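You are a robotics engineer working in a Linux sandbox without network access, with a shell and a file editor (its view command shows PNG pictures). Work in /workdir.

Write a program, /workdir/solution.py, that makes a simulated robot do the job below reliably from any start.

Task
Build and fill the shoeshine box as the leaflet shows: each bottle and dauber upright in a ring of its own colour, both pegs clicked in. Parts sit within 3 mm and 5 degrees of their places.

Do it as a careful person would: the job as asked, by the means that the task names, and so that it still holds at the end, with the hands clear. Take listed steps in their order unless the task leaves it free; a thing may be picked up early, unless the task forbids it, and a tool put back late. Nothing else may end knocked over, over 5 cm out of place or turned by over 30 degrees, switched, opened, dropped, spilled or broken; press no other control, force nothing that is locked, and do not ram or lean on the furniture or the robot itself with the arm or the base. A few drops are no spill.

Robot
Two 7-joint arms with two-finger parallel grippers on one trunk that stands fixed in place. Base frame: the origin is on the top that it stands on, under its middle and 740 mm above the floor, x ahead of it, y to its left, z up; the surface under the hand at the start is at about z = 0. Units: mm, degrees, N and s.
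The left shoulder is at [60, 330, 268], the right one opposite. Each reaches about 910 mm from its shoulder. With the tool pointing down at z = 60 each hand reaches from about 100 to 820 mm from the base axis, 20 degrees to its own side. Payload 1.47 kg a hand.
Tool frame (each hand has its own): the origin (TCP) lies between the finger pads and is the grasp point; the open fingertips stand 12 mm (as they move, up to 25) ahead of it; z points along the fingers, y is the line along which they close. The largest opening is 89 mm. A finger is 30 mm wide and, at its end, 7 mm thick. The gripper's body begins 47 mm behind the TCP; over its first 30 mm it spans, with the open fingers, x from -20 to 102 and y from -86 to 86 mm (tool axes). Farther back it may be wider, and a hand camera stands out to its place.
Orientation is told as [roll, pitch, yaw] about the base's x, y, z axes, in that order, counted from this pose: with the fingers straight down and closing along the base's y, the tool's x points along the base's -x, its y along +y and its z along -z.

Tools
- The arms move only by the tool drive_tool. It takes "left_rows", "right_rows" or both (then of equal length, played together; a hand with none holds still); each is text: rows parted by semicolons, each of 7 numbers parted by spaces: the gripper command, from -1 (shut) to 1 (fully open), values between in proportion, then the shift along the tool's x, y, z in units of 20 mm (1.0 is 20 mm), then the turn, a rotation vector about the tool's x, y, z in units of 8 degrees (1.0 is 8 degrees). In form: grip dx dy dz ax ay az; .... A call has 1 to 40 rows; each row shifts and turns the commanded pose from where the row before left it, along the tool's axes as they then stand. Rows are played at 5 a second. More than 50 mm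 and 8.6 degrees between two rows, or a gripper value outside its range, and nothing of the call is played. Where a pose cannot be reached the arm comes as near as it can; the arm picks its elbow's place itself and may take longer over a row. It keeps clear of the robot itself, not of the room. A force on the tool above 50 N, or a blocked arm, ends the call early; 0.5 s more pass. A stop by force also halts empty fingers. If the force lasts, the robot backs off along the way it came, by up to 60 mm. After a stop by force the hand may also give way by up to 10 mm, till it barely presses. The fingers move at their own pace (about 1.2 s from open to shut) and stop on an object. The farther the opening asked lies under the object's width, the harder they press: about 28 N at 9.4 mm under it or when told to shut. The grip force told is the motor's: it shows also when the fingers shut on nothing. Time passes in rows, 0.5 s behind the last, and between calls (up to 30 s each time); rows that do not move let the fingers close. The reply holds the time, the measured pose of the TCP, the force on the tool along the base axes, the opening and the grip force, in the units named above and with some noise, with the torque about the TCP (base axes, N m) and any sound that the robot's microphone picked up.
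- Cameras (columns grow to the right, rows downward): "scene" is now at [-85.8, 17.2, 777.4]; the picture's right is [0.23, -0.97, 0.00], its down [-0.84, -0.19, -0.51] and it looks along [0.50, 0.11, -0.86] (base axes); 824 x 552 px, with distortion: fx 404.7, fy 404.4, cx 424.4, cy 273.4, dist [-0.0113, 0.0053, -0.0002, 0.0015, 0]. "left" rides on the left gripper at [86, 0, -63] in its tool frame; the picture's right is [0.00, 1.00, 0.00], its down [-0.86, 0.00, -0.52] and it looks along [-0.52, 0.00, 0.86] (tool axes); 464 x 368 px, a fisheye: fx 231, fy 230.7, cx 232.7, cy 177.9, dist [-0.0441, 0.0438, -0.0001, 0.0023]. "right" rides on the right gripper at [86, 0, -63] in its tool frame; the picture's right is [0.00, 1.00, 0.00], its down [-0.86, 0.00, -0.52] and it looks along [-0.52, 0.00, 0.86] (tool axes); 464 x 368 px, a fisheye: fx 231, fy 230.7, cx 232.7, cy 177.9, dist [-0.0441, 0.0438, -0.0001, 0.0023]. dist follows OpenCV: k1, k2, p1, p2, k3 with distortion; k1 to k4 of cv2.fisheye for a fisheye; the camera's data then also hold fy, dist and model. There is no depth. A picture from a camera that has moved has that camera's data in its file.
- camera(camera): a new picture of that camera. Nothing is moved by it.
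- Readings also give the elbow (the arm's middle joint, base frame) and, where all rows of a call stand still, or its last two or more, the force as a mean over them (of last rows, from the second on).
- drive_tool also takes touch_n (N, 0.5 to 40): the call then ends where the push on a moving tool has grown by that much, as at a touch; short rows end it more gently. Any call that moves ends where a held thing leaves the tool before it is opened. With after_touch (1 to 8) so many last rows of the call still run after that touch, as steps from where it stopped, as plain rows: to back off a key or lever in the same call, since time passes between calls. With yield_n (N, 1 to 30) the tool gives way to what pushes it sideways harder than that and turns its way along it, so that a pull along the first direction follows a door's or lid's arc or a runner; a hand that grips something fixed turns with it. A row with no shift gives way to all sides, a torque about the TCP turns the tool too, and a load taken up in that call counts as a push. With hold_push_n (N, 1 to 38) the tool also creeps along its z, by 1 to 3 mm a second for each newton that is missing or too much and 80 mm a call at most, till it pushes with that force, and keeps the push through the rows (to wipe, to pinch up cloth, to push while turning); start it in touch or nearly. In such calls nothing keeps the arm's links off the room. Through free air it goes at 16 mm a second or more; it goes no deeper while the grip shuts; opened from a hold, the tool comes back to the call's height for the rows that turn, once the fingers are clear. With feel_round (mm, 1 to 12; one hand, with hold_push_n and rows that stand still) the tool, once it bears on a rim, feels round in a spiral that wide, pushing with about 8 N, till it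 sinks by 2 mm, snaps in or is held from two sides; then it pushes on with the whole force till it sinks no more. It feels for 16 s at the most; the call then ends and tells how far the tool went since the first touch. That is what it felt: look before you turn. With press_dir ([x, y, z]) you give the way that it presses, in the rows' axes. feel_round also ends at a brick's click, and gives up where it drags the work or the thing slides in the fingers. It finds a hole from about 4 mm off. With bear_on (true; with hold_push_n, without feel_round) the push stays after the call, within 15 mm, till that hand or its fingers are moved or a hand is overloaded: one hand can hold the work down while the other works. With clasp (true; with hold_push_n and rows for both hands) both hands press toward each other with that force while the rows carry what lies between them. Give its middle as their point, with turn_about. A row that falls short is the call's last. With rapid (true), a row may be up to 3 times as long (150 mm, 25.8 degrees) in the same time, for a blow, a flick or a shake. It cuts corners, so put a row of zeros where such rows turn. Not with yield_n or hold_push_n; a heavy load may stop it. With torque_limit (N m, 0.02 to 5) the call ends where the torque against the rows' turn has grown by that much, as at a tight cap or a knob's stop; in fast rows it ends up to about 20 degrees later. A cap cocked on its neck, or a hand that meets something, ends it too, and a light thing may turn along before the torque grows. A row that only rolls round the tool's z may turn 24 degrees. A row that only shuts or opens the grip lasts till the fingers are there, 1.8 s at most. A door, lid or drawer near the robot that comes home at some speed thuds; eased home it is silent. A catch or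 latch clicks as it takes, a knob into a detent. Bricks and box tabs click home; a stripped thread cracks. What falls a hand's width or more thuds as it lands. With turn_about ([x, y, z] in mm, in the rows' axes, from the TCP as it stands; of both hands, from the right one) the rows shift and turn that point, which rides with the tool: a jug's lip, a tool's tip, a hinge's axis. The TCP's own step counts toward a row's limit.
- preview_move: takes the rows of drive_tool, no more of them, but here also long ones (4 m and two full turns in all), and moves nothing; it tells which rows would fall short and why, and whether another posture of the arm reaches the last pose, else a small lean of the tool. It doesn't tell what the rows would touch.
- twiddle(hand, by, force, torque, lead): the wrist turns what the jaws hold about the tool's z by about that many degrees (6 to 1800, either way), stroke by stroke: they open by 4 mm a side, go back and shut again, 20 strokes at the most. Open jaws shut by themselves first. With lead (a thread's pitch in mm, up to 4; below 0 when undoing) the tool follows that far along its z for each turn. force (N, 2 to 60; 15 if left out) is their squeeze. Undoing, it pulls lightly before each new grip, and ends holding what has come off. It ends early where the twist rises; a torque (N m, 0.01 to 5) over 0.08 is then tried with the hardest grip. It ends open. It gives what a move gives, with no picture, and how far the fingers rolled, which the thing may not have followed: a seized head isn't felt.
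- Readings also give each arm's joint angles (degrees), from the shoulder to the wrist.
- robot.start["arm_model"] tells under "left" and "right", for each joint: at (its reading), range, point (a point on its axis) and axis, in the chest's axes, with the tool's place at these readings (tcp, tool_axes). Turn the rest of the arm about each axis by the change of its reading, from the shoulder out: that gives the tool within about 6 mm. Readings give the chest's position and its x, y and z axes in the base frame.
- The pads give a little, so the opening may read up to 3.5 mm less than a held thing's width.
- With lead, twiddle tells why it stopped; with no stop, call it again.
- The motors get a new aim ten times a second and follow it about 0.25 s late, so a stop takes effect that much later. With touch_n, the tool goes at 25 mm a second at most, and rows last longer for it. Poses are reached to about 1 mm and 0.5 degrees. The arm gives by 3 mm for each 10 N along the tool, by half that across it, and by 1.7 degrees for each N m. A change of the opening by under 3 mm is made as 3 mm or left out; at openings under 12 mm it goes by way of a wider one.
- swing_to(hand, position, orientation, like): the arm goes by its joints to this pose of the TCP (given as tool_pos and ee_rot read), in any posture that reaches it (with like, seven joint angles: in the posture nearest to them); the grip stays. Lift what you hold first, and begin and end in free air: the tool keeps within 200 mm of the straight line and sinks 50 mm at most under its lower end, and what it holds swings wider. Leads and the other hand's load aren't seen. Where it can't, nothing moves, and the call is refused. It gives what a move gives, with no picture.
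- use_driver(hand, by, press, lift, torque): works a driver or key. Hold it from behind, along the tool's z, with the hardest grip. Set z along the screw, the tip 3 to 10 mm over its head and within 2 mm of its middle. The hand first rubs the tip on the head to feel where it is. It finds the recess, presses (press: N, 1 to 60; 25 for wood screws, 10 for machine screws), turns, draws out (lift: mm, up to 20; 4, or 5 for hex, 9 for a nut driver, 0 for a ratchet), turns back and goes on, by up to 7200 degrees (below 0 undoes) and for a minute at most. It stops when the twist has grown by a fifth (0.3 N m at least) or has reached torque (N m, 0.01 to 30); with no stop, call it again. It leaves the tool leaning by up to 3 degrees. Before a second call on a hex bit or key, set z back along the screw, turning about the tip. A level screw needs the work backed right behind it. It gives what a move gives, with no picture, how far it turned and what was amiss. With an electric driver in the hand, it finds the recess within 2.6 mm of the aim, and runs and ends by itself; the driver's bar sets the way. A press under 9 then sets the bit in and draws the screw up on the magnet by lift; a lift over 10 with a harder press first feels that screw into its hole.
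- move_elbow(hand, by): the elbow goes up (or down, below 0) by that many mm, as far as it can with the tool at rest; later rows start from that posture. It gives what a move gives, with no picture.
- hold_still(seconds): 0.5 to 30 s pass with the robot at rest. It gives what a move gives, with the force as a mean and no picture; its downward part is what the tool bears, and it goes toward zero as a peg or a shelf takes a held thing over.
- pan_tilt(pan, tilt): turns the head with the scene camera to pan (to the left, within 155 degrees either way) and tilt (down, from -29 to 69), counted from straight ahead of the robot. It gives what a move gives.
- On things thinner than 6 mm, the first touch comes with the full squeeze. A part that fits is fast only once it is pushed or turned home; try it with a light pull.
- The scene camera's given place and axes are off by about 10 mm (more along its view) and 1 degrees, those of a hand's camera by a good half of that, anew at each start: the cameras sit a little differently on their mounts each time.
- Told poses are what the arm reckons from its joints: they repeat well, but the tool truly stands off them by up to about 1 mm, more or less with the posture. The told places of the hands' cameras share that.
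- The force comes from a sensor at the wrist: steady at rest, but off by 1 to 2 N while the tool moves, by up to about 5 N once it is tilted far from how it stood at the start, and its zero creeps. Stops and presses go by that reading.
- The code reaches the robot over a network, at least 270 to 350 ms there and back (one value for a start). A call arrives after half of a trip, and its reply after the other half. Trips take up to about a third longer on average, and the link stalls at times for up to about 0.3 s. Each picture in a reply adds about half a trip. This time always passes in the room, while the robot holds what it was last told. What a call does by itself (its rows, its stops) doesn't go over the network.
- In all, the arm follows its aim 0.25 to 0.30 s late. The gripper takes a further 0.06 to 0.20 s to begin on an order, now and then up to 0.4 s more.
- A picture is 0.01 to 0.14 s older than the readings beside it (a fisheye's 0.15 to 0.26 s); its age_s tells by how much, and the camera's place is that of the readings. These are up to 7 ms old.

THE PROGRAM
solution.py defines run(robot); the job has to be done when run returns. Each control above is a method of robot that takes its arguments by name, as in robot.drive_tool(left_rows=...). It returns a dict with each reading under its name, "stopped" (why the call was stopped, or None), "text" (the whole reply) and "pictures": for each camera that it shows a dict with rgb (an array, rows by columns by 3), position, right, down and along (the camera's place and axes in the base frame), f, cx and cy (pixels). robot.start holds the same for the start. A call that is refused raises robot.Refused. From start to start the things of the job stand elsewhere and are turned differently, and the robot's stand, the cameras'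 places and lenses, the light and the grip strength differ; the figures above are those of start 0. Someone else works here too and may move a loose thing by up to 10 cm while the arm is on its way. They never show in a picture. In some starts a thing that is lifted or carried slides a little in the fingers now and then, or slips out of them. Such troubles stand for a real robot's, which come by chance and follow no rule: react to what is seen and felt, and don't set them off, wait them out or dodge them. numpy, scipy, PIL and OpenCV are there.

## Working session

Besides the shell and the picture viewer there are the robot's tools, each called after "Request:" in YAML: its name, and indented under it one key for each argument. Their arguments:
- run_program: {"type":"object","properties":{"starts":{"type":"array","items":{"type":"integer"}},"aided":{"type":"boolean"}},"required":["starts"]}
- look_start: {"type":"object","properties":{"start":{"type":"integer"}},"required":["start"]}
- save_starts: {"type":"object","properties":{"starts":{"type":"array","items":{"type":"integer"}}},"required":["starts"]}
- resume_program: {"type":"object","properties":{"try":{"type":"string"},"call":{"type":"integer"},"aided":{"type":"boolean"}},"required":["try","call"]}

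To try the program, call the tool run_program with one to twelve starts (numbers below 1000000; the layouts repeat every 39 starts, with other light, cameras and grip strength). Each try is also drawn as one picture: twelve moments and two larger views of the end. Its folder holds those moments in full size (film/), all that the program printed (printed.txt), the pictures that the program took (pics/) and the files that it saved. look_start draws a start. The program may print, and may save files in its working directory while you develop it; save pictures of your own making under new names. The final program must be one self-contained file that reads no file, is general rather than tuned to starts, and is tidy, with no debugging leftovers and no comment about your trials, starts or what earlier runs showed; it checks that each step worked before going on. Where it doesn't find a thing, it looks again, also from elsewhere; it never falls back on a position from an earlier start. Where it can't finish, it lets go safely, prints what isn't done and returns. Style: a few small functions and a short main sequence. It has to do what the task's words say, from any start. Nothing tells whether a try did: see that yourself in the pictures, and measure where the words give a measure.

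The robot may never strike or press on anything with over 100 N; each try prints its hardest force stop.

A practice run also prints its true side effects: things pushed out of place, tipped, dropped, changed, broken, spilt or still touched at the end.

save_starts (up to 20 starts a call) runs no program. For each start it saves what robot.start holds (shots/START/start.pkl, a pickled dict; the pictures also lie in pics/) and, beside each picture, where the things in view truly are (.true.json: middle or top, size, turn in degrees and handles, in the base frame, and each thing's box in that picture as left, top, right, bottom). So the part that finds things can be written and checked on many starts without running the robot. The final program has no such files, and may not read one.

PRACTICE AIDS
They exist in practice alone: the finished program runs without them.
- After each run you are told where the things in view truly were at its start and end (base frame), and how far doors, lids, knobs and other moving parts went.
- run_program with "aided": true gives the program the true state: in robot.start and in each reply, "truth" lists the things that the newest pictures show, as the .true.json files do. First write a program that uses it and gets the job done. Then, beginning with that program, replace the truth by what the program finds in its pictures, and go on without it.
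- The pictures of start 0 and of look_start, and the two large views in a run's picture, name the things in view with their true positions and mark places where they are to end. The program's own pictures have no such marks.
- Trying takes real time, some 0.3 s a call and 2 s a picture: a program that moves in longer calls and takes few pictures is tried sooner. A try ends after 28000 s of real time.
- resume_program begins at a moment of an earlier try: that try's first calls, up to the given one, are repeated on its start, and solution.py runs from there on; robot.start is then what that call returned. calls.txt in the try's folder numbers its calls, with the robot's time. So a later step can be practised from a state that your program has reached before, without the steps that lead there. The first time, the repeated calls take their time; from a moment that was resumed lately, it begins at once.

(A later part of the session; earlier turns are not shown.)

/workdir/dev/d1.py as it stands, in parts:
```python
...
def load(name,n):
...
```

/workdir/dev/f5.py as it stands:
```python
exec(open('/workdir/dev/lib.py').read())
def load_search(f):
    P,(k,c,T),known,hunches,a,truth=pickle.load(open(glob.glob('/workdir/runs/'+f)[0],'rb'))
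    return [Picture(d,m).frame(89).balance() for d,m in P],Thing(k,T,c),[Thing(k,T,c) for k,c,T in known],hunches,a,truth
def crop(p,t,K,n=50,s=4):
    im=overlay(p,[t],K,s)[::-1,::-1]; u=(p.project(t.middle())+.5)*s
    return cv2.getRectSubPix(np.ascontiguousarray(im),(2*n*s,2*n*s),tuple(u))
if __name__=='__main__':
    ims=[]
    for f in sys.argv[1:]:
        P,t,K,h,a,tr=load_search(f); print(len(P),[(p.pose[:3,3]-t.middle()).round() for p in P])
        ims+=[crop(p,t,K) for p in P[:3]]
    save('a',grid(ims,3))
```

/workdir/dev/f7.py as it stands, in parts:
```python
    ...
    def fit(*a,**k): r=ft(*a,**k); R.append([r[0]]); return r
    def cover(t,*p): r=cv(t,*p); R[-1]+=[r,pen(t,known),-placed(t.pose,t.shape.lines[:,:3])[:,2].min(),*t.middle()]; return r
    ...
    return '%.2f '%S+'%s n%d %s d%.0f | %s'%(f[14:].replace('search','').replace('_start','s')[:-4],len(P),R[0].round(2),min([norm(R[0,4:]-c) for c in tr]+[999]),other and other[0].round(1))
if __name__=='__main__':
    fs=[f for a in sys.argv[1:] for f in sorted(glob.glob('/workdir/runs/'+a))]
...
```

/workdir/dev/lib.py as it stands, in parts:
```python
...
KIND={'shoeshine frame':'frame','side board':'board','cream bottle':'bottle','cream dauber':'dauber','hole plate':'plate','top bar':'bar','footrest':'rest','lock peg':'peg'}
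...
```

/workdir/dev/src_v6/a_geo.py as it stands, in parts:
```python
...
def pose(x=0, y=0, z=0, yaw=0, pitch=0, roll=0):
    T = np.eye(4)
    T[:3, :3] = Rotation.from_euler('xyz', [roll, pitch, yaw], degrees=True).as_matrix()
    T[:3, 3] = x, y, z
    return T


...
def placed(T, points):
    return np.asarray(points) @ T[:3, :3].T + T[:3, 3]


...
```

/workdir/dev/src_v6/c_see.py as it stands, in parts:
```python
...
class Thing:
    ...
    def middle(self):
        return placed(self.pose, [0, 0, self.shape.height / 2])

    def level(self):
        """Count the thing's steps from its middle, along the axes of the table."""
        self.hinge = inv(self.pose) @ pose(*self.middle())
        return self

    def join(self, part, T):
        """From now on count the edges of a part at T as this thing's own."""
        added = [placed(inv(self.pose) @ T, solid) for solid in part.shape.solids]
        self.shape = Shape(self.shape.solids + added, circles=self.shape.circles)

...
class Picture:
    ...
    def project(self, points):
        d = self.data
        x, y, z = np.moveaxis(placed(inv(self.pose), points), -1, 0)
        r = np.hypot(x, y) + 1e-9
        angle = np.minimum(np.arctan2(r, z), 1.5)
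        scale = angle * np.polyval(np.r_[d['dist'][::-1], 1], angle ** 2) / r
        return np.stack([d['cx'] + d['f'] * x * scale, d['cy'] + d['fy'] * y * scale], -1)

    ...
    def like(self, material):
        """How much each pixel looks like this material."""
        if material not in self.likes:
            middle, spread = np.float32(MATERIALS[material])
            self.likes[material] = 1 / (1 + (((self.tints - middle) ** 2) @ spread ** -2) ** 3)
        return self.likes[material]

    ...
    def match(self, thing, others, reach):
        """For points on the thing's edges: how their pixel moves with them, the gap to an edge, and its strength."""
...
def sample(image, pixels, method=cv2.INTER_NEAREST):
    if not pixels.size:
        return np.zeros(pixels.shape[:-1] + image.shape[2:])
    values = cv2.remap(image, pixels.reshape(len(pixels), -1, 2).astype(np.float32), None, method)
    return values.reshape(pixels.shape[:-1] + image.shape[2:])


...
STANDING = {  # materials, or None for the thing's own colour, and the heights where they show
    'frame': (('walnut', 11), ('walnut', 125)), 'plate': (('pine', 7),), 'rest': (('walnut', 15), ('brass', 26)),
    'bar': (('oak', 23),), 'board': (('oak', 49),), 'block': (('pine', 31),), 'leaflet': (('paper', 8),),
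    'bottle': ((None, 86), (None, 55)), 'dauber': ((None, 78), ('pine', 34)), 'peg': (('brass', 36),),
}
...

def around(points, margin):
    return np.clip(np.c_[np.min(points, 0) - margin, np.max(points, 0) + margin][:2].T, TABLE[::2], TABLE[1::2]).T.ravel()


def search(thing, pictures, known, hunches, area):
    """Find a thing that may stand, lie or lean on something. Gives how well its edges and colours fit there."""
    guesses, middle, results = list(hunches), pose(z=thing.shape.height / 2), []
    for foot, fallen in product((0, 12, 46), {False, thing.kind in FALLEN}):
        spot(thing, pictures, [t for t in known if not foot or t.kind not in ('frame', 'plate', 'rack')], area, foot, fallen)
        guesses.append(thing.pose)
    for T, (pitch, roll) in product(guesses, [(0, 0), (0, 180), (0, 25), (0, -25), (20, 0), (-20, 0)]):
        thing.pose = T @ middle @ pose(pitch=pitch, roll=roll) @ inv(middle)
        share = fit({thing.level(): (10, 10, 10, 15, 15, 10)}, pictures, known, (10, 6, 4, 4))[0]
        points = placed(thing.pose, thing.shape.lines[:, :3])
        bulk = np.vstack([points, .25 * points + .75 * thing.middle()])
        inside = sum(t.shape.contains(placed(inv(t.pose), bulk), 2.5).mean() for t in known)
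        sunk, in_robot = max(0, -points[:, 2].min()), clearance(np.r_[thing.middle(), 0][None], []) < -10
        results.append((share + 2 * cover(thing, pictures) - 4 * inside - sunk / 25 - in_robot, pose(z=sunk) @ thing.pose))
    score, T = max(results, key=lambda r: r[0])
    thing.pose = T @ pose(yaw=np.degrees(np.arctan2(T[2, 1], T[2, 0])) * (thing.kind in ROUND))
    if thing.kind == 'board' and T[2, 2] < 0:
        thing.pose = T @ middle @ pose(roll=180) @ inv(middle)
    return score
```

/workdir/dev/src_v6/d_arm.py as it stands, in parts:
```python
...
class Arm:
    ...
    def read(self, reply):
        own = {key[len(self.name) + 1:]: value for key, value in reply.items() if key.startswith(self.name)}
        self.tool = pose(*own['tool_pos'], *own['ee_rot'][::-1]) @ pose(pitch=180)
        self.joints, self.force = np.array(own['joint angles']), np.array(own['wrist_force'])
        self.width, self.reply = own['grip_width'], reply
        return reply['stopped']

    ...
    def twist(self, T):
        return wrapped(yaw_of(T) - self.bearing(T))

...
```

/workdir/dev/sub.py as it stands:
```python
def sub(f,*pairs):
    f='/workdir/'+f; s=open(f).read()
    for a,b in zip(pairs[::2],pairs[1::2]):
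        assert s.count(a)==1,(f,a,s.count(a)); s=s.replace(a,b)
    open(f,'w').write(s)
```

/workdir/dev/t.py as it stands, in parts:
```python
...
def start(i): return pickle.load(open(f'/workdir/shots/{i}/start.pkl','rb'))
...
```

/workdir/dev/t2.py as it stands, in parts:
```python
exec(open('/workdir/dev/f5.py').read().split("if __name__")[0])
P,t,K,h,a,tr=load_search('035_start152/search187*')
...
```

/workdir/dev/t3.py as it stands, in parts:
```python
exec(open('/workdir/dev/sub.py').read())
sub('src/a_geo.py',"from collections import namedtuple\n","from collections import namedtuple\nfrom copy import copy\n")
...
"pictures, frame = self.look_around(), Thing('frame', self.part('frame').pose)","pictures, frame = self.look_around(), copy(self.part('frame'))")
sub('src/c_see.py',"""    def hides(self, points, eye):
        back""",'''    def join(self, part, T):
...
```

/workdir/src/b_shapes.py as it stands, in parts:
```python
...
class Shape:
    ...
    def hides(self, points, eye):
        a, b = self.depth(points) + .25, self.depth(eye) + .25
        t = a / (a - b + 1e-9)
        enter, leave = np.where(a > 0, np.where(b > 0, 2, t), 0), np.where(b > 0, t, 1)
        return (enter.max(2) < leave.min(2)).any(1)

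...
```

```bash
cd /workdir && cat > dev/tilts.py <<'E'
import re,glob,os,numpy as np
rows=[]
for d in sorted(glob.glob('/workdir/runs/03[3-9]*')+glob.glob('/workdir/runs/04*')):
    if not os.path.exists(d+'/log.txt'): continue
    L=open(d+'/log.txt').read().split('\n')
    for i,l in enumerate(L):
        m=re.match(r'(\d+) take (left|right) (\D*?) \[(.*?)\] twist(\S+) lean(\S+)',l)
        if not m: continue
        p=np.array(m[4].split(),float); s=1 if m[2]=='left' else -1; tw,ln=float(m[5]),float(m[6])
        blk=[]
        for x in L[i+1:]:
            if re.match(r'\d+ (take [lr]|put|set_down|hand_over|review|drag)',x): break
            blk.append(x)
        res='ok'; why=''
        if any('FAILED' in x for x in blk):
            res=[x for x in blk if 'FAILED' in x][0].split('FAILED')[1][:22]; why=' '.join(x for x in blk if 'REFUSED' in x or 'short' in x or 'row' in x and 'TOUCH' not in x and 'changed' not in x)
        if abs(ln)>35 or 'reach' in res:
            v=p[:2]-[60,330*s]; r=np.hypot(*v); out=-np.sin(np.radians(ln))*np.cos(np.radians(tw)); side=np.sin(np.radians(ln))*np.sin(np.radians(tw))
            rows.append((round(out,1),r,'%s:%s r%.0f b%.0f out%.2f side%.2f lean%.0f tw%.0f %s %s'%(d[-12:].replace('_start','/'),m[1],r,s*np.degrees(np.arctan2(v[1],v[0])),out,side,ln,tw,res,re.sub(r'\s+',' ',why)[:150])))
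for r in sorted(rows): print(r[2])
E
python3 dev/tilts.py | cut -c1-215 | awk 'NR%1==0' | head -120; python3 - <<'E'
import pickle
s=pickle.load(open('/workdir/shots/0/start.pkl','rb')); print(s['arm_model']['left']['range'])
E
```

```text
040/235:364 r301 b6 out-0.79 side0.37 lean-61 tw-155 ok 
039/231:292 r233 b-113 out-0.67 side-0.19 lean44 tw-16  out of reach 295 swing_to REFUSED it found no way there; nothing moved
040/240:669 r257 b26 out-0.69 side0.17 lean45 tw14 ok 
040/260:898 r439 b-75 out-0.68 side-0.18 lean45 tw-15  out of reach  902 left hand would fall short: row 1, 2, 3, 4, 5, 6, 7, 8 (row 1: the arm would meet the other arm; short by 15.0 mm and 0.0 degrees; no clear po
040/235:898 r456 b-76 out-0.69 side0.17 lean45 tw14  out of reach 901 swing_to REFUSED it found no way there; nothing moved
040/257:398 r294 b63 out-0.56 side0.66 lean-60 tw-130 ok 
040/260:523 r296 b-2 out-0.55 side-0.40 lean-43 tw144 ok 
040/260:902 r440 b-75 out-0.59 side-0.34 lean43 tw-30 ok 
/033/54:457 r452 b-149 out-0.56 side0.47 lean-47 tw-140  it is not where it wa 
/033/54:454 r455 b-148 out-0.56 side0.47 lean-47 tw-140  out of reach 457 swing_to REFUSED it found no way there; nothing moved
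040/250:672 r456 b-28 out-0.58 side0.38 lean-44 tw-147 ok 
040/264:365 r488 b-60 out-0.62 side-0.28 lean43 tw-24 ok 
040/240:1314 r119 b46 out-0.55 side-0.65 lean-58 tw130 ok 
038/129:173 r191 b-36 out-0.51 side0.47 lean-44 tw-137  the fingers missed it 
040/250:611 r209 b22 out-0.50 side0.72 lean-61 tw-125 ok 
040/236:693 r308 b23 out-0.47 side0.73 lean-60 tw-123 ok 
038/146:273 r387 b-50 out-0.51 side0.57 lean50 tw48 ok 
040/239:1171 r423 b-23 out-0.55 side-0.38 lean-42 tw145 ok 
040/235:894 r449 b-76 out-0.49 side0.12 lean30 tw14  out of reach  898 right hand would fall short: row 1, 4, 5, 6, 7, 8 (row 1: the arm would meet the other arm; short by 15.0 mm and 0.0 degrees; no clear posture r
035/129:244 r193 b-36 out-0.39 side0.59 lean-45 tw-123  the fingers missed it 
040/235:385 r311 b-70 out-0.35 side0.49 lean37 tw54 ok 
/033/59:358 r476 b-40 out-0.42 side0.57 lean45 tw54 ok 
040/247:982 r632 b-63 out-0.36 side0.58 lean-43 tw-122  out of reach  986 right hand would fall short: row 6, 7, 8, 9, 10, 11, 12 (row 6: the arm would meet the other arm; short by 22.0 mm and 0.0 degrees; no clear 
040/247:986 r632 b-63 out-0.36 side0.58 lean43 tw58  out of reach  990 right hand would fall short: row 6, 7, 8, 9, 10, 11, 12 (row 6: the arm would meet the other arm; short by 19.0 mm and 0.0 degrees; no clear pos
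040/240:1388 r134 b45 out-0.32 side-0.57 lean-41 tw119 ok 
035/129:435 r153 b46 out-0.26 side-0.66 lean-45 tw112  the fingers missed it  444 r {} [167.5 -442.2 53.5] F [0.0 1.5 1.0] M [-0.16, 0.02, -0.02] w 31.2 stopped in row 1 (right hand): the held thing left the tool; t
040/257:636 r172 b5 out-0.27 side0.82 lean-60 tw-108 ok 
035/146:224 r174 b23 out-0.29 side-0.65 lean-45 tw114 ok 
037/146:224 r174 b23 out-0.29 side-0.65 lean-45 tw114 ok 
040/242:411 r233 b14 out-0.27 side0.63 lean43 tw67 ok 
/033/50:303 r306 b59 out-0.31 side0.81 lean-60 tw-111 ok 
040/242:655 r202 b-111 out-0.15 side-0.86 lean-61 tw100  stopped (left hand):  
040/235:760 r236 b7 out-0.17 side0.85 lean-60 tw-101 ok 
040/250:333 r262 b49 out-0.20 side0.81 lean-57 tw-104 ok 
040/264:650 r273 b-34 out-0.21 side-0.84 lean-60 tw104 ok 
040/244:362 r317 b-21 out-0.20 side-0.58 lean-38 tw109 ok 
035/132:816 r345 b-73 out-0.19 side0.61 lean40 tw73 ok 
040/239:697 r351 b-20 out-0.22 side0.84 lean-60 tw-105 ok 
040/260:809 r445 b3 out-0.23 side0.64 lean43 tw70 ok 
040/244:642 r214 b2 out-0.12 side0.86 lean-60 tw-98 ok 
040/257:658 r281 b-14 out-0.07 side-0.68 lean-43 tw96 ok 
035/132:794 r414 b28 out-0.08 side0.86 lean-60 tw-95 ok 
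040/240:919 r504 b-50 out-0.08 side0.86 lean-60 tw-95 ok 
040/235:861 r639 b-68 out-0.08 side0.48 lean29 tw80  out of reach  865 right hand would fall short: row 3, 4, 5 (row 3: the arm would meet the other arm; short by 13.0 mm and 0.0 degrees; no clear posture reaches th
040/244:732 r112 b13 out-0.03 side0.84 lean-57 tw-92  out of reach  736 left hand would fall short: row 10, 11 (row 10: the arm would meet the robot's body; short by 31.0 mm and 0.0 degrees; no clear posture reaches
040/244:742 r114 b-11 out0.04 side-0.12 lean7 tw-107  out of reach  744 left hand would fall short: row 11 (row 11: the arm would meet the robot's body; short by 11.0 mm and 0.0 degrees; no clear posture reaches the
040/244:744 r114 b-11 out0.04 side-0.12 lean-7 tw73  out of reach  746 left hand would fall short: row 11 (row 11: the arm would meet the robot's body; short by 10.0 mm and 0.0 degrees; no clear posture reaches the 
040/244:873 r117 b-11 out0.00 side-0.00 lean0 tw-112  out of reach  877 left hand would fall short: row 11 (row 11: the arm would meet the robot's body; short by 6.0 mm and 0.0 degrees; no clear posture reaches the 
040/244:877 r117 b-11 out0.00 side-0.00 lean-0 tw68  out of reach  879 left hand would fall short: row 11 (row 11: the arm would meet the robot's body; short by 5.0 mm and 0.0 degrees; no clear posture reaches the l
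040/240:1239 r132 b48 out0.05 side-0.67 lean-42 tw86 ok 
/033/60:274 r283 b-9 out0.00 side0.84 lean-57 tw-90 ok 
040/264:804 r312 b6 out0.02 side-0.71 lean45 tw-92 ok 
040/239:725 r423 b-95 out0.01 side0.69 lean44 tw91 ok 
040/239:336 r452 b-83 out0.00 side0.00 lean-0 tw-22  out of reach  340 left hand would fall short: row 1, 2, 3, 4, 5, 6 (row 1: the arm would meet the other arm; short by 16.0 mm and 0.0 degrees; another posture of 
040/239:340 r452 b-83 out-0.00 side-0.00 lean0 tw-7  out of reach  344 left hand would fall short: row 1, 2, 3, 4, 5, 6 (row 1: the arm would meet the other arm; short by 16.0 mm and 0.0 degrees; another posture of 
040/247:1269 r477 b-44 out0.00 side-0.84 lean-57 tw90 ok 
034/110:268 r554 b-71 out0.00 side-0.00 lean-0 tw64  out of reach  272 right hand would fall short: row 3, 4, 5, 6, 7, 8 (row 3: the arm would meet the other arm; short by 29.0 mm and 0.0 degrees; another posture of
034/110:272 r554 b-71 out0.00 side-0.00 lean-0 tw79  out of reach  276 right hand would fall short: row 3, 4, 5, 6, 7, 8 (row 3: the arm would meet the other arm; short by 29.0 mm and 0.0 degrees; another posture of
034/110:276 r554 b-71 out0.00 side-0.00 lean-0 tw49  out of reach  280 right hand would fall short: row 4, 5, 6, 7, 8 (row 4: the arm would meet the other arm; short by 19.0 mm and 0.0 degrees; another posture of th
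039/227:286 r554 b-71 out0.00 side-0.00 lean-0 tw64  out of reach  290 right hand would fall short: row 3, 4, 5, 6, 7, 8 (row 3: the arm would meet the other arm; short by 28.0 mm and 0.0 degrees; another posture of
039/227:290 r554 b-71 out0.00 side-0.00 lean-0 tw79  out of reach  294 right hand would fall short: row 3, 4, 5, 6, 7, 8 (row 3: the arm would meet the other arm; short by 27.0 mm and 0.0 degrees; another posture of
039/227:294 r554 b-71 out0.00 side-0.00 lean-0 tw49  out of reach  298 right hand would fall short: row 4, 5, 6, 7, 8 (row 4: the arm would meet the other arm; short by 21.0 mm and 0.0 degrees; another posture of th
/033/71:352 r554 b-71 out-0.00 side0.00 lean0 tw64  out of reach  356 right hand would fall short: row 4, 5, 6, 7, 8, 9 (row 4: the arm would meet the other arm; short by 30.0 mm and 0.0 degrees; another posture of 
/033/71:356 r554 b-71 out-0.00 side0.00 lean0 tw79  out of reach  360 right hand would fall short: row 4, 5, 6, 7, 8, 9 (row 4: the arm would meet the other arm; short by 28.0 mm and 0.0 degrees; another posture of 
040/244:740 r114 b-15 out0.13 side-0.28 lean18 tw-115  out of reach  742 left hand would fall short: row 11 (row 11: the arm would meet the robot's body; short by 11.0 mm and 0.0 degrees; no clear posture reaches th
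040/244:746 r114 b-15 out0.13 side-0.28 lean-18 tw65  out of reach  748 left hand would fall short: row 11 (row 11: the arm would meet the robot's body; short by 10.0 mm and 0.0 degrees; no clear posture reaches the
040/244:879 r117 b-15 out0.07 side-0.12 lean8 tw-121  out of reach  881 left hand would fall short: row 11 (row 11: the arm would meet the robot's body; short by 5.0 mm and 0.0 degrees; no clear posture reaches the 
040/244:881 r117 b-15 out0.07 side-0.12 lean-8 tw59  out of reach  883 left hand would fall short: row 11 (row 11: the arm would meet the robot's body; short by 6.0 mm and 0.0 degrees; no clear posture reaches the l
040/253:457 r140 b29 out0.12 side0.83 lean-57 tw-82 ok 
040/253:480 r144 b-68 out0.13 side-0.67 lean-43 tw79 ok 
035/146:218 r162 b9 out0.09 side0.70 lean-45 tw-83  out of reach  222 right hand would fall short: row 9 (row 9: the arm would meet the robot's body; short by 9.0 mm and 0.0 degrees; no clear posture reaches the las
037/146:219 r162 b9 out0.09 side0.70 lean-45 tw-83  out of reach  222 right hand would fall short: row 9 (row 9: the arm would meet the robot's body; short by 9.0 mm and 0.0 degrees; no clear posture reaches the las
040/240:399 r180 b-107 out0.06 side-0.70 lean45 tw-95 ok 
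039/207:550 r573 b-9 out0.11 side-0.62 lean39 tw-100 ok 
039/207:492 r574 b-9 out0.10 side-0.62 lean-39 tw81  the hand does not get 
035/146:222 r170 b19 out0.22 side0.67 lean-45 tw-72  out of reach  224 right hand would fall short: row 9 (row 9: the arm would meet the robot's body; short by 11.0 mm and 0.0 degrees; no clear posture reaches the l
037/146:222 r170 b19 out0.22 side0.67 lean-45 tw-72  out of reach  224 right hand would fall short: row 9 (row 9: the arm would meet the robot's body; short by 10.0 mm and 0.0 degrees; no clear posture reaches the l
039/211:450 r232 b40 out0.22 side0.84 lean-60 tw-75 ok 
040/240:900 r392 b-88 out0.20 side-0.65 lean43 tw-107 ok 
040/244:736 r114 b-12 out0.27 side0.49 lean34 tw119  out of reach  738 left hand would fall short: row 11 (row 11: the arm would meet the robot's body; short by 10.0 mm and 0.0 degrees; no clear posture reaches the 
040/244:738 r114 b-12 out0.27 side0.49 lean-34 tw-61  out of reach  740 left hand would fall short: row 11 (row 11: the arm would meet the robot's body; short by 10.0 mm and 0.0 degrees; no clear posture reaches the
040/235:782 r257 b-1 out0.25 side0.83 lean-60 tw-73 ok 
040/253:908 r323 b3 out0.32 side0.63 lean45 tw117 ok 
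040/247:820 r712 b-66 out0.30 side0.62 lean44 tw116  out of reach  824 right hand would fall short: row 10, 11, 12, 13, 14 (row 10: the arm would meet the other arm; short by 4.0 mm and 0.0 degrees; another posture 
040/247:828 r712 b-66 out0.30 side0.62 lean-44 tw-64  out of reach  832 right hand would fall short: row 10, 11, 12, 13, 14 (row 10: the arm would meet the other arm; short by 5.0 mm and 0.0 degrees; another posture
040/253:1008 r294 b-4 out0.40 side0.59 lean45 tw124 ok 
/033/59:423 r336 b-56 out0.44 side0.55 lean45 tw129 ok 
040/244:342 r378 b-4 out0.35 side0.76 lean-57 tw-65 ok 
039/231:299 r456 b-102 out0.44 side0.54 lean-44 tw-51  out of reach 302 swing_to REFUSED it found no way there; nothing moved
039/231:302 r456 b-102 out0.44 side0.54 lean44 tw129  out of reach 304 swing_to REFUSED it found no way there; nothing moved
040/247:976 r308 b-19 out0.51 side0.45 lean43 tw139  out of reach  978 left hand would fall short: row 3, 4, 5, 6, 7, 8 (row 3: joint 4, 7 at its end (1 is at the shoulder); short by 23.0 mm and 0.0 degrees; another
040/250:359 r501 b-41 out0.54 side-0.44 lean-44 tw39 ok 
040/247:816 r716 b-67 out0.47 side0.54 lean46 tw131  out of reach  820 right hand would fall short: row 8, 9, 10, 11, 12, 13, 14 (row 8: the arm would meet the other arm; short by 21.0 mm and 0.0 degrees; no clear p
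040/247:824 r716 b-67 out0.47 side0.54 lean-46 tw-49  out of reach  828 right hand would fall short: row 8, 9, 10, 11, 12, 13, 14 (row 8: the arm would meet the other arm; short by 21.0 mm and 0.0 degrees; no clear 
040/247:626 r195 b32 out0.65 side0.59 lean-61 tw-42  out of reach  628 left hand would fall short: row 5, 6, 7, 8, 9, 10 (row 5: joint 2, 4 at its end (1 is at the shoulder); short by 38.0 mm and 0.0 degrees; anothe
040/247:628 r202 b32 out0.62 side0.32 lean44 tw153  the hand does not get 
040/247:882 r203 b32 out0.60 side0.32 lean-43 tw-28  the hand does not get 
040/247:857 r283 b0 out0.59 side-0.37 lean44 tw-148  out of reach  860 left hand would fall short: row 3, 4, 5, 6, 7, 8 (row 3: joint 2, 4 at its end (1 is at the shoulder); short by 35.0 mm and 0.0 degrees; no clea
040/247:860 r283 b0 out0.59 side-0.37 lean-44 tw32  out of reach  862 left hand would fall short: row 3, 4, 5, 6, 7, 8 (row 3: joint 2, 4 at its end (1 is at the shoulder); short by 33.0 mm and 0.0 degrees; no clear
040/247:974 r311 b-18 out0.63 side0.32 lean45 tw153  out of reach  976 left hand would fall short: row 4, 8 (row 4: the arm would meet the robot's body; short by 7.0 mm and 0.0 degrees; another posture of the arm re
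040/247:995 r348 b-21 out0.65 side0.29 lean-45 tw-24 ok 
040/253:1061 r433 b-50 out0.56 side0.66 lean-60 tw-50 ok 
040/247:844 r719 b-67 out0.57 side0.40 lean44 tw145  out of reach  848 right hand would fall short: row 5, 6, 7, 8, 9, 10, 11, 12, 13, 14 (row 5: the arm would meet the other arm; short by 44.0 mm and 0.0 degrees; n
040/247:848 r719 b-67 out0.57 side0.40 lean-44 tw-35  out of reach  852 right hand would fall short: row 4, 5, 6, 7, 8, 9, 10, 11, 12, 13, 14 (row 4: the arm would meet the other arm; short by 30.0 mm and 0.0 degree
040/247:837 r285 b-1 out0.68 side-0.22 lean-46 tw18  out of reach  840 left hand would fall short: row 4, 5, 6, 7, 8 (row 4: joint 4 at its end (1 is at the shoulder); short by 36.0 mm and 0.0 degrees; another postu
040/247:862 r286 b-2 out0.69 side-0.05 lean-44 tw4 ok 
040/247:389 r310 b-17 out0.66 side0.16 lean-43 tw-14 ok 
040/247:387 r305 b-17 out0.84 side0.06 lean-57 tw-4  out of reach  389 left hand would fall short: row 4, 5, 6, 7, 8 (row 4: the arm would meet the robot's body; short by 18.0 mm and 0.0 degrees; another posture of 
040/247:972 r306 b-17 out0.77 side0.39 lean-60 tw-27  out of reach  974 left hand would fall short: row 3, 4, 5, 6, 7, 8 (row 3: the arm would meet the robot's body; short by 39.0 mm and 0.0 degrees; another posture
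/034/87:480 r410 b-60 out0.81 side0.30 lean-60 tw-20 ok 
035/143:540 r708 b-56 out0.87 side0.12 lean-61 tw-8 ok 
[[-175.0, 175.0], [-116.0, 118.0], [-175.0, 175.0], [-3.0, 181.0], [-175.0, 175.0], [-95.0, 178.0], [-175.0, 175.0]]
```

```bash
cd /workdir && grep 'search.*blue dauber' runs/040_start236/log.txt | cut -c1-110 | head -12;  grep 'search.*red dauber' runs/040_start244/log.txt | cut -c1-110 | head -5; python3 dev/f5.py '040_start236/search625*' '040_start236/search789*' '040_start244/search578*'
```

```text
606 search12 blue dauber q0.94 [213.6 142.5 11.8]  err[-0.4 -0.5 -0.2] tilt91/90 26s
625 search3 blue dauber q0.75 [214.0 142.4 13.0]  err[0.0 -0.6 1.0] tilt90/90 7s
625 search12 blue dauber q0.71 [162.6 74.3 57.1]  err[-84.4 -4.7 1.1] tilt21/0 23s
649 search3 blue dauber q0.65 [161.0 72.1 53.1]  err[-86.0 -6.9 -2.9] tilt42/0 4s
649 search12 blue dauber q0.61 [222.0 87.5 55.1]  err[-25.0 8.5 -0.9] tilt5/0 21s
670 search3 blue dauber q0.81 [220.4 84.5 61.6]  err[-26.6 5.5 5.6] tilt5/0 4s
768 search12 blue dauber q0.93 [193.5 140.9 11.8]  err[-0.5 -0.1 -0.2] tilt90/90 22s
789 search3 blue dauber q0.79 [221.7 69.7 57.0]  err[-25.3 -9.3 1.0] tilt11/0 4s
789 search12 blue dauber q0.93 [193.5 140.9 11.8]  err[-0.5 -0.1 -0.2] tilt90/90 20s
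811 search3 blue dauber q0.81 [221.8 69.8 57.7]  err[-25.2 -9.2 1.7] tilt11/0 8s
811 search12 blue dauber q0.93 [193.5 140.9 11.8]  err[-0.5 -0.1 -0.2] tilt90/90 35s
833 search3 blue dauber q0.88 [220.5 74.3 57.2]  err[-26.5 -4.7 1.2] tilt8/0 4s
551 search12 red dauber q1.09 [158.3 317.7 11.7]  err[-0.7 -0.3 -0.3] tilt90/90 18s
578 search4 red dauber q0.88 [158.6 318.1 19.1]  err[-0.4 0.1 7.1] tilt102/90 5s
578 search12 red dauber q1.10 [269.6 296.9 11.7]  err[-0.4 -0.1 -0.3] tilt91/90 20s
599 search3 red dauber q0.80 [270.0 297.0 12.9]  err[0.0 0.0 0.9] tilt90/90 8s
599 search12 red dauber q0.94 [332.2 87.0 38.2]  err[-56.8 19.0 -17.8] tilt86/0 66s
12 [array([226., 526., 408.]), array([370., 219., 434.]), array([313., -94., 401.]), array([  30., -123.,  401.]), array([175., 134., 401.]), array([  1., 623., 382.]), array([ 218., -673.,  402.]), array([ 364., -371.,  427.]), array([306., -60., 396.]), array([ 34., -35., 395.]), array([ 171., -274.,  396.]), array([  -3., -765.,  376.])]
12 [array([196., 459., 453.]), array([340., 153., 479.]), array([ 282., -160.,  446.]), array([  -1., -189.,  447.]), array([144.,  67., 447.]), array([-30., 556., 427.]), array([ 187., -739.,  447.]), array([ 333., -437.,  473.]), array([ 275., -126.,  441.]), array([   4., -101.,  441.]), array([ 140., -342.,  441.]), array([ -34., -831.,  421.])]
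12 [array([119., 304., 455.]), array([264.,  -3., 481.]), array([ 206., -317.,  448.]), array([ -76., -344.,  449.]), array([ 68., -89., 448.]), array([-106.,  401.,  428.]), array([ 109., -904.,  441.]), array([ 261., -602.,  467.]), array([ 203., -289.,  435.]), array([ -65., -254.,  435.]), array([  56., -500.,  435.]), array([-117., -991.,  414.])]
```

View /workdir/v/a.png

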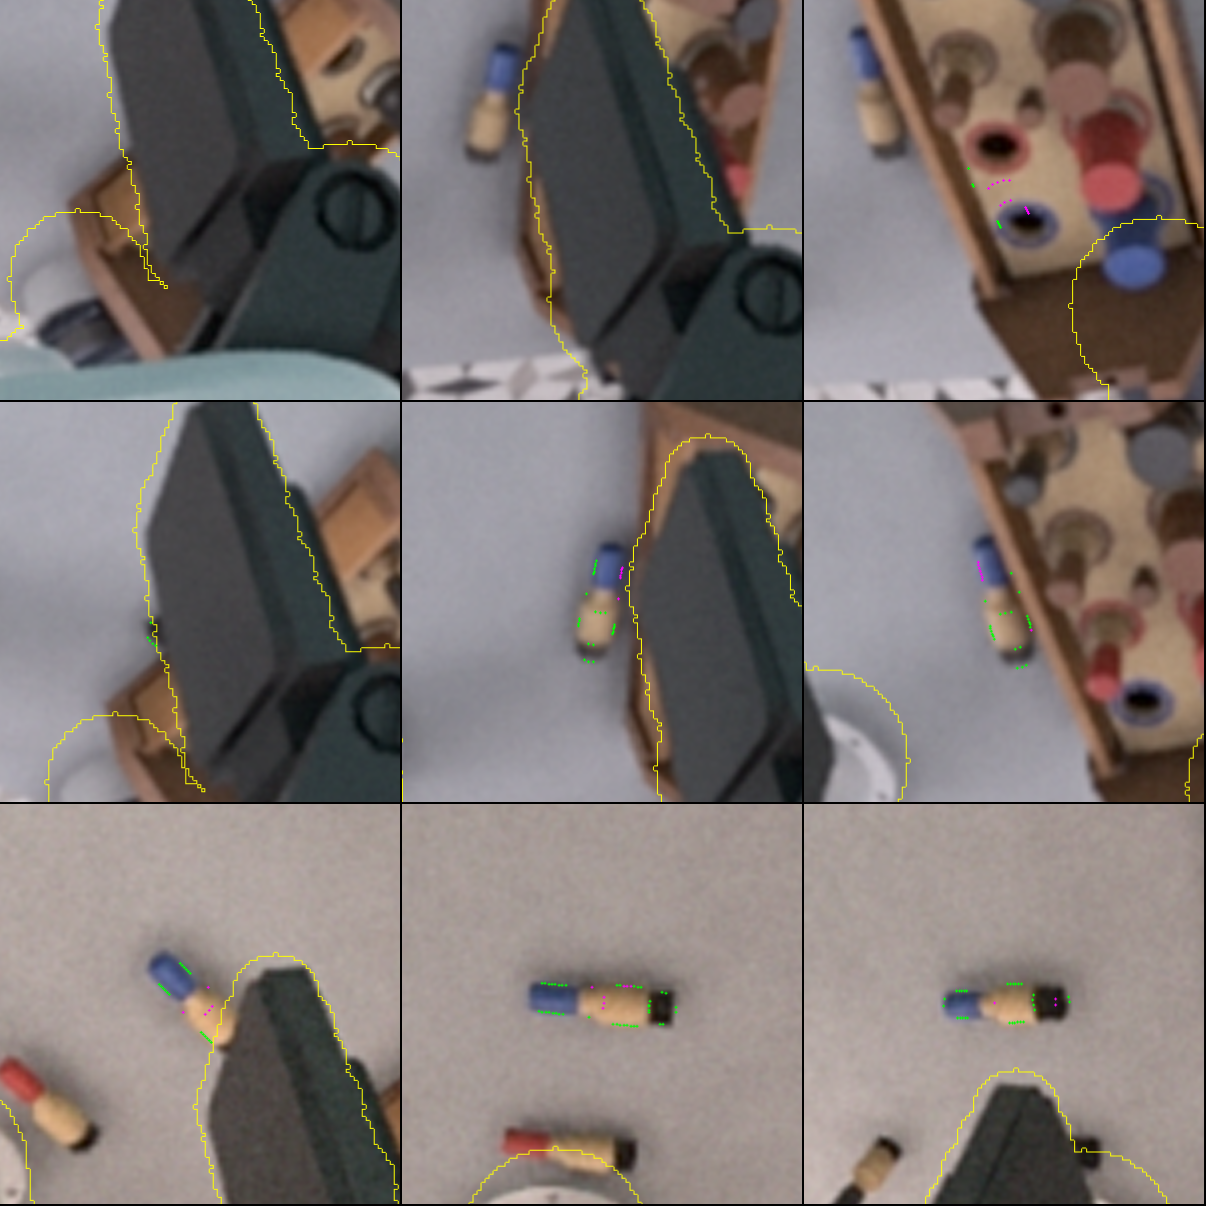

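```bash
cd /workdir && cat dev/f7.py; cat > dev/f8.py <<'E'
exec(open('/workdir/dev/f5.py').read().split("if __name__")[0])
def tint(thing,pictures,known):
    material,z=STANDING[thing.kind][0]
    points=placed(thing.pose,[[0,0,z-k] for k in (0,3,6,9)]); seen=[[0.]]
    for p in pictures:
        px=p.project(points); ok=(sample(p.open,px)>0)&~np.any([t.hides(points,p.pose[:3,3]) for t in known],axis=0)
        seen.append(sample(p.like(material or thing.colour),px)[ok])
    return np.hstack(seen).mean()
for f in sorted(glob.glob('/workdir/runs/040*/search*')+glob.glob('/workdir/runs/039*/search*')):
    if not any(k in f for k in ROUND): continue
    P,t,K,h,a,truth=load_search(f[14:])
    c=[o for o in truth if KIND.get(o['name'])==t.kind]; e=min([norm(o['centre']-t.middle()) for o in c]+[99])
    T=t.pose; q=fit({t.level():(0,)*6},P,K,(4,))[0]
    print(f[14:].replace('_start','/').replace('search','')[:-4],len(P),'e%.0f'%e,'up%.1f'%T[2,2],'q%.2f c%.2f t%.2f'%(q,2*cover(t,P),tint(t,P,K)),flush=True)
E
time python3 dev/f8.py > /tmp/f8.txt; wc -l /tmp/f8.txt; sed 's/t\([0-9.]*\)$/\1/' /tmp/f8.txt | sort -k7 -n | awk '$7<.72' | column -c 200
```

```text
exec(open('/workdir/dev/lib.py').read())
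from multiprocessing import Pool
def loads(f):
    pics,(k,c,T),known,hunches,a,truth=pickle.load(open(f,'rb'))
    return Thing(k,T,c),[Picture(d,m).frame(89).balance() for d,m in pics],[Thing(k,T,c) for k,c,T in known],hunches,a,truth
def pen(t,known):
    X=placed(t.pose,t.shape.lines[:,:3]); return max([0]+[-o.shape.depth(placed(inv(o.pose),X)).max(2).min() for o in known])
def one(f):
    global fit,cover
    thing,P,known,hunches,a,truth=loads(f); R=[]; cv=cover; ft=fit
    def fit(*a,**k): r=ft(*a,**k); R.append([r[0]]); return r
    def cover(t,*p): r=cv(t,*p); R[-1]+=[r,pen(t,known),-placed(t.pose,t.shape.lines[:,:3])[:,2].min(),*t.middle()]; return r
    S=search(thing,P,known,hunches,*(a or [TABLE])); cover=cv; fit=ft; R=np.array(R); R=R[np.argsort(norm(R[:,4:]-thing.middle(),axis=1))]
    other=[r for r in R if norm(r[4:]-R[0,4:])>25][:1]
    tr=[o['centre'] for o in truth or [] if KIND.get(o['name'])==thing.kind]
    return '%.2f '%S+'%s n%d %s d%.0f | %s'%(f[14:].replace('search','').replace('_start','s')[:-4],len(P),R[0].round(2),min([norm(R[0,4:]-c) for c in tr]+[999]),other and other[0].round(1))
if __name__=='__main__':
    fs=[f for a in sys.argv[1:] for f in sorted(glob.glob('/workdir/runs/'+a))]
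    for r in Pool(2).imap(one,fs): print(' '.join(r.split()))
287 /tmp/f8.txt
real	0m50.746s
user	0m48.641s
sys	0m1.762s
bash: column: command not found
```

```bash
cd /workdir && sed 's/t\([0-9.]*\)$/\1/' /tmp/f8.txt | sort -k7 -n | awk '$7<.66' | sed 's/^040.//' | paste - - | cut -c1-170; awk '{t=substr($7,2); k=$1; sub(/.*_/,"",k); n[k]++; s[k]+=t} END{for(k in n) printf "%s %d %.2f; ",k,n[k],s[k]/n[k]}' /tmp/f8.txt
```

```text
236/1071_bluedauber 3 e25 up1.0 q0.29 c0.53 0.00	236/625_bluedauber 12 e85 up0.9 q0.33 c0.40 0.00
236/649_bluedauber 12 e26 up1.0 q0.34 c0.27 0.00	236/670_bluedauber 3 e28 up1.0 q0.25 c0.53 0.00
236/833_bluedauber 3 e27 up1.0 q0.28 c0.58 0.00	236/952_bluedauber 3 e4 up-0.1 q0.36 c0.38 0.00
240/1041_peg 12 e4 up1.0 q0.69 c0.52 0.00	240/1055_peg 2 e5 up1.0 q0.43 c0.83 0.00
244/578_reddauber 12 e0 up-0.0 q0.78 c0.32 0.00	244/599_reddauber 12 e99 up0.0 q0.86 c0.38 0.00
244/817_reddauber 12 e1 up-0.0 q0.68 c0.41 0.00	244/845_reddauber 12 e1 up-0.0 q0.68 c0.41 0.00
244/952_reddauber 12 e34 up-0.1 q0.85 c0.20 0.00	039/207/486_peg 12 e7 up0.5 q0.53 c0.10 0.14
039/211/745_peg 12 e10 up-0.1 q0.63 c0.04 0.43	257/199_brownbottle 12 e2 up-0.0 q0.77 c0.98 0.51
257/303_brownbottle 12 e2 up-0.0 q0.76 c0.98 0.51	264/771_peg 3 e1 up-1.0 q0.69 c0.98 0.55
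260/770_blackdauber 3 e0 up-0.1 q0.58 c0.30 0.61	
bluedauber 44 0.77; redbottle 22 0.88; browndauber 18 0.93; brownbottle 36 0.85; bluebottle 8 0.91; reddauber 39 0.81; peg 62 0.82; blackbottle 18 0.83; blackdauber 40 0.87; 
```

```bash
cd /workdir && python3 - <<'E'
exec(open('/workdir/dev/sub.py').read())
sub('src/c_see.py',
'''def around(points''','''def capped(thing, pictures, known):
    """How much the pictures show the thing's first material where it belongs, which tells its colour and its ends."""
    material, z = STANDING[thing.kind][0]
    points, likes = placed(thing.pose, [[0, 0, z - k] for k in (0, 3, 6, 9)]), [0]
    for picture in pictures:
        pixels, hidden = picture.project(points), np.any([t.hides(points, picture.pose[:3, 3]) for t in known], axis=0)
        likes.append(sample(picture.like(material or thing.colour), pixels)[(sample(picture.open, pixels) > 0) & ~hidden])
    return np.hstack(likes).mean()


def around(points''',
"""        results.append((share + 2 * cover(thing, pictures) - 4 * inside - sunk / 25 - in_robot, pose(z=sunk) @ thing.pose))
""","""        colours = 2 * cover(thing, pictures) + capped(thing, pictures, known) - .5
        results.append((share + colours - 4 * inside - sunk / 25 - in_robot, pose(z=sunk) @ thing.pose))
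""")
E
cat > dev/f9.py <<'E'
exec(open('/workdir/dev/f5.py').read().split("if __name__")[0])
from multiprocessing import Pool
def one(f):
    P,t,K,h,a,truth=load_search(f[14:]); old=t.middle()
    S=search(t,P,K,h,*a)
    c=[o for o in truth if KIND.get(o['name'])==t.kind]; o=min(c,key=lambda o:norm(o['centre']-t.middle()))
    return '%s n%d S%.2f e%s tilt%.0f/%.0f old e%.0f'%(f[14:].replace('_start','/').replace('search','')[:-4],len(P),S,(t.middle()-o['centre']).round(),np.degrees(np.arccos(t.pose[2,2])),o['tilt'],min(norm(o['centre']-old) for o in c))
if __name__=='__main__':
    for r in Pool(2).imap(one,[f for a in sys.argv[1:] for f in sorted(glob.glob('/workdir/runs/'+a))]): print(r,flush=True)
E
time python3 dev/f9.py '040_start244/search[5789]??_red*' '040_start236/search[6-9]??_blue*' '040_start240/search10[45]*' '039_start211/search5*' '039_start207/search[45]*'
```

```text
040/244/551_reddauber n12 S1.49 e[-1. -0. -0.] tilt90/90 old e1
040/244/578_reddauber n12 S0.60 e[-0. -0. -0.] tilt91/90 old e0
040/244/599_reddauber n12 S0.60 e[-139.   -3.  -26.] tilt87/0 old e141
040/244/705_reddauber n12 S1.55 e[-1. -0. -0.] tilt90/90 old e1
040/244/732_reddauber n4 S1.40 e[-0.  1.  9.] tilt105/90 old e9
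040/244/790_reddauber n12 S1.54 e[-1. -0. -0.] tilt91/90 old e1
040/244/817_reddauber n12 S0.59 e[-0. -0. -0.] tilt90/90 old e1
040/244/845_reddauber n12 S0.48 e[-0. -0. -0.] tilt90/90 old e1
040/244/873_reddauber n4 S1.32 e[-0.  1.  8.] tilt104/90 old e9
040/244/925_reddauber n12 S1.53 e[-1. -0. -0.] tilt90/90 old e1
040/244/952_reddauber n12 S0.47 e[-13.  13. -29.] tilt93/0 old e34
040/236/606_bluedauber n12 S1.20 e[-0. -0. -0.] tilt91/90 old e1
040/236/625_bluedauber n12 S0.22 e[-85.  -5.   1.] tilt21/0 old e85
040/236/649_bluedauber n12 S0.12 e[-25.   8.  -1.] tilt5/0 old e26
040/236/670_bluedauber n3 S1.14 e[ 0. -1.  1.] tilt92/90 old e28
040/236/768_bluedauber n12 S1.29 e[-1. -0. -0.] tilt90/90 old e1
040/236/789_bluedauber n12 S1.29 e[-1. -0. -0.] tilt90/90 old e1
040/236/811_bluedauber n12 S1.29 e[-0. -0. -0.] tilt90/90 old e1
040/236/833_bluedauber n3 S1.09 e[ 0. -0.  1.] tilt91/90 old e27
040/236/887_bluedauber n12 S1.25 e[-0. -0. -0.] tilt90/90 old e1
040/236/908_bluedauber n12 S1.25 e[-0. -0. -0.] tilt90/90 old e0
040/236/930_bluedauber n12 S1.26 e[-0. -0. -0.] tilt90/90 old e0
040/236/952_bluedauber n3 S1.11 e[ 0. -0.  0.] tilt90/90 old e4
040/240/1041_peg n12 S1.42 e[-411.  -15.   -0.] tilt0/0 old e4
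040/240/1055_peg n2 S0.77 e[4. 3. 1.] tilt16/0 old e5
039/211/589_peg n12 S1.12 e[ 1. -0.  1.] tilt70/80 old e2
039/211/595_peg n1 S1.88 e[-1. -2.  3.] tilt79/80 old e4
039/207/486_peg n12 S0.86 e[ -1. -10.  13.] tilt154/86 old e7
039/207/492_peg n1 S2.26 e[1. 0. 0.] tilt84/86 old e1
039/207/544_peg n12 S1.29 e[2. 0. 0.] tilt87/86 old e2
039/207/550_peg n1 S2.30 e[-0. -0.  1.] tilt84/86 old e1
real	3m18.346s
user	6m24.882s
sys	0m0.548s
```

```bash
cd /workdir && grep -v '^   ' runs/040_start240/log.txt | awk '$1>=975 && $1<1260' | grep -v 'review' | cut -c1-140; python3 dev/f5.py '040_start244/search732*' '040_start240/search1055*'
```

```text
976 NEWPLACE lock peg [529.0, -459.0, 21.0] [0.0, 41.0] 2.0 tools [290.1 710.2 360.0] [528.5 -457.1 289.9]
978 DROPPED peg [528.7 -457.5 289.7] [-0.0 0.0]
1021 search12 peg q1.33 [529.3 -459.1 20.6]  err[0.3 -0.1 -0.4] tilt2/0 14s
1041 search3 peg q1.83 [529.4 -459.0 21.8]  err[0.4 -0.0 0.8] tilt1/0 7s
1041 search12 peg q1.23 [529.1 -454.6 21.0]  err[0.1 4.4 -0.0] tilt17/0 17s
1055 search2 peg q1.26 [529.3 -454.6 22.9]  err[0.3 4.4 1.9] tilt15/0 3s
1055 take right peg [528.7 -458.9 56.7] twist82 lean-0 w18
1064 put right peg
1077 insert True [0.4 2.2 11.0 -0.8 -0.4 0.1]
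1079 press peg 
1086 take right peg [531.6 -463.1 56.8] twist2 lean7 w18
1091 take FAILED it is not seen where it was
1135 search12 peg q1.16 [118.0 -474.6 20.6]  err[0.0 -0.6 -0.4] tilt0/0 12s
1158 search3 peg q1.82 [117.9 -475.1 23.1]  err[-0.1 -1.1 2.1] tilt1/0 3s
1158 take right peg [118.5 -475.9 60.2] twist-6 lean16 w18
1172 NEWPLACE lock peg [138.0, -431.0, 8.0] [-8.0, 23.0] -43.0 tools [291.0 710.6 359.5] [127.0 -453.4 290.2]
1174 DROPPED peg [135.4 -429.3 290.2] [2.1 6.0]
1217 search12 peg q1.06 [137.9 -431.6 8.1]  err[-0.1 -0.6 1.1] tilt85/80 10s
1239 search3 peg q1.57 [138.2 -431.1 8.5]  err[0.2 -0.1 1.5] tilt77/80 2s
1239 take right peg [148.2 -428.5 32.5] twist86 lean-42 w18
1248 set_down right peg
1249 NEWPLACE lock peg [146.0, -395.0, 7.0] [-8.0, 23.0] -29.0 tools [289.3 709.5 359.5] [150.2 -430.6 32.7]
1249 set_down FAILED stopped in row 6 (right hand): the held thing left the tool; the commanded pose is now the measured one
4 [array([  9., 202., 198.]), array([161.,  81., 133.]), array([150., -99., 133.]), array([ -10., -181.,  134.])]
2 [array([-33., 118., 197.]), array([ 86.,  87., 199.])]
```

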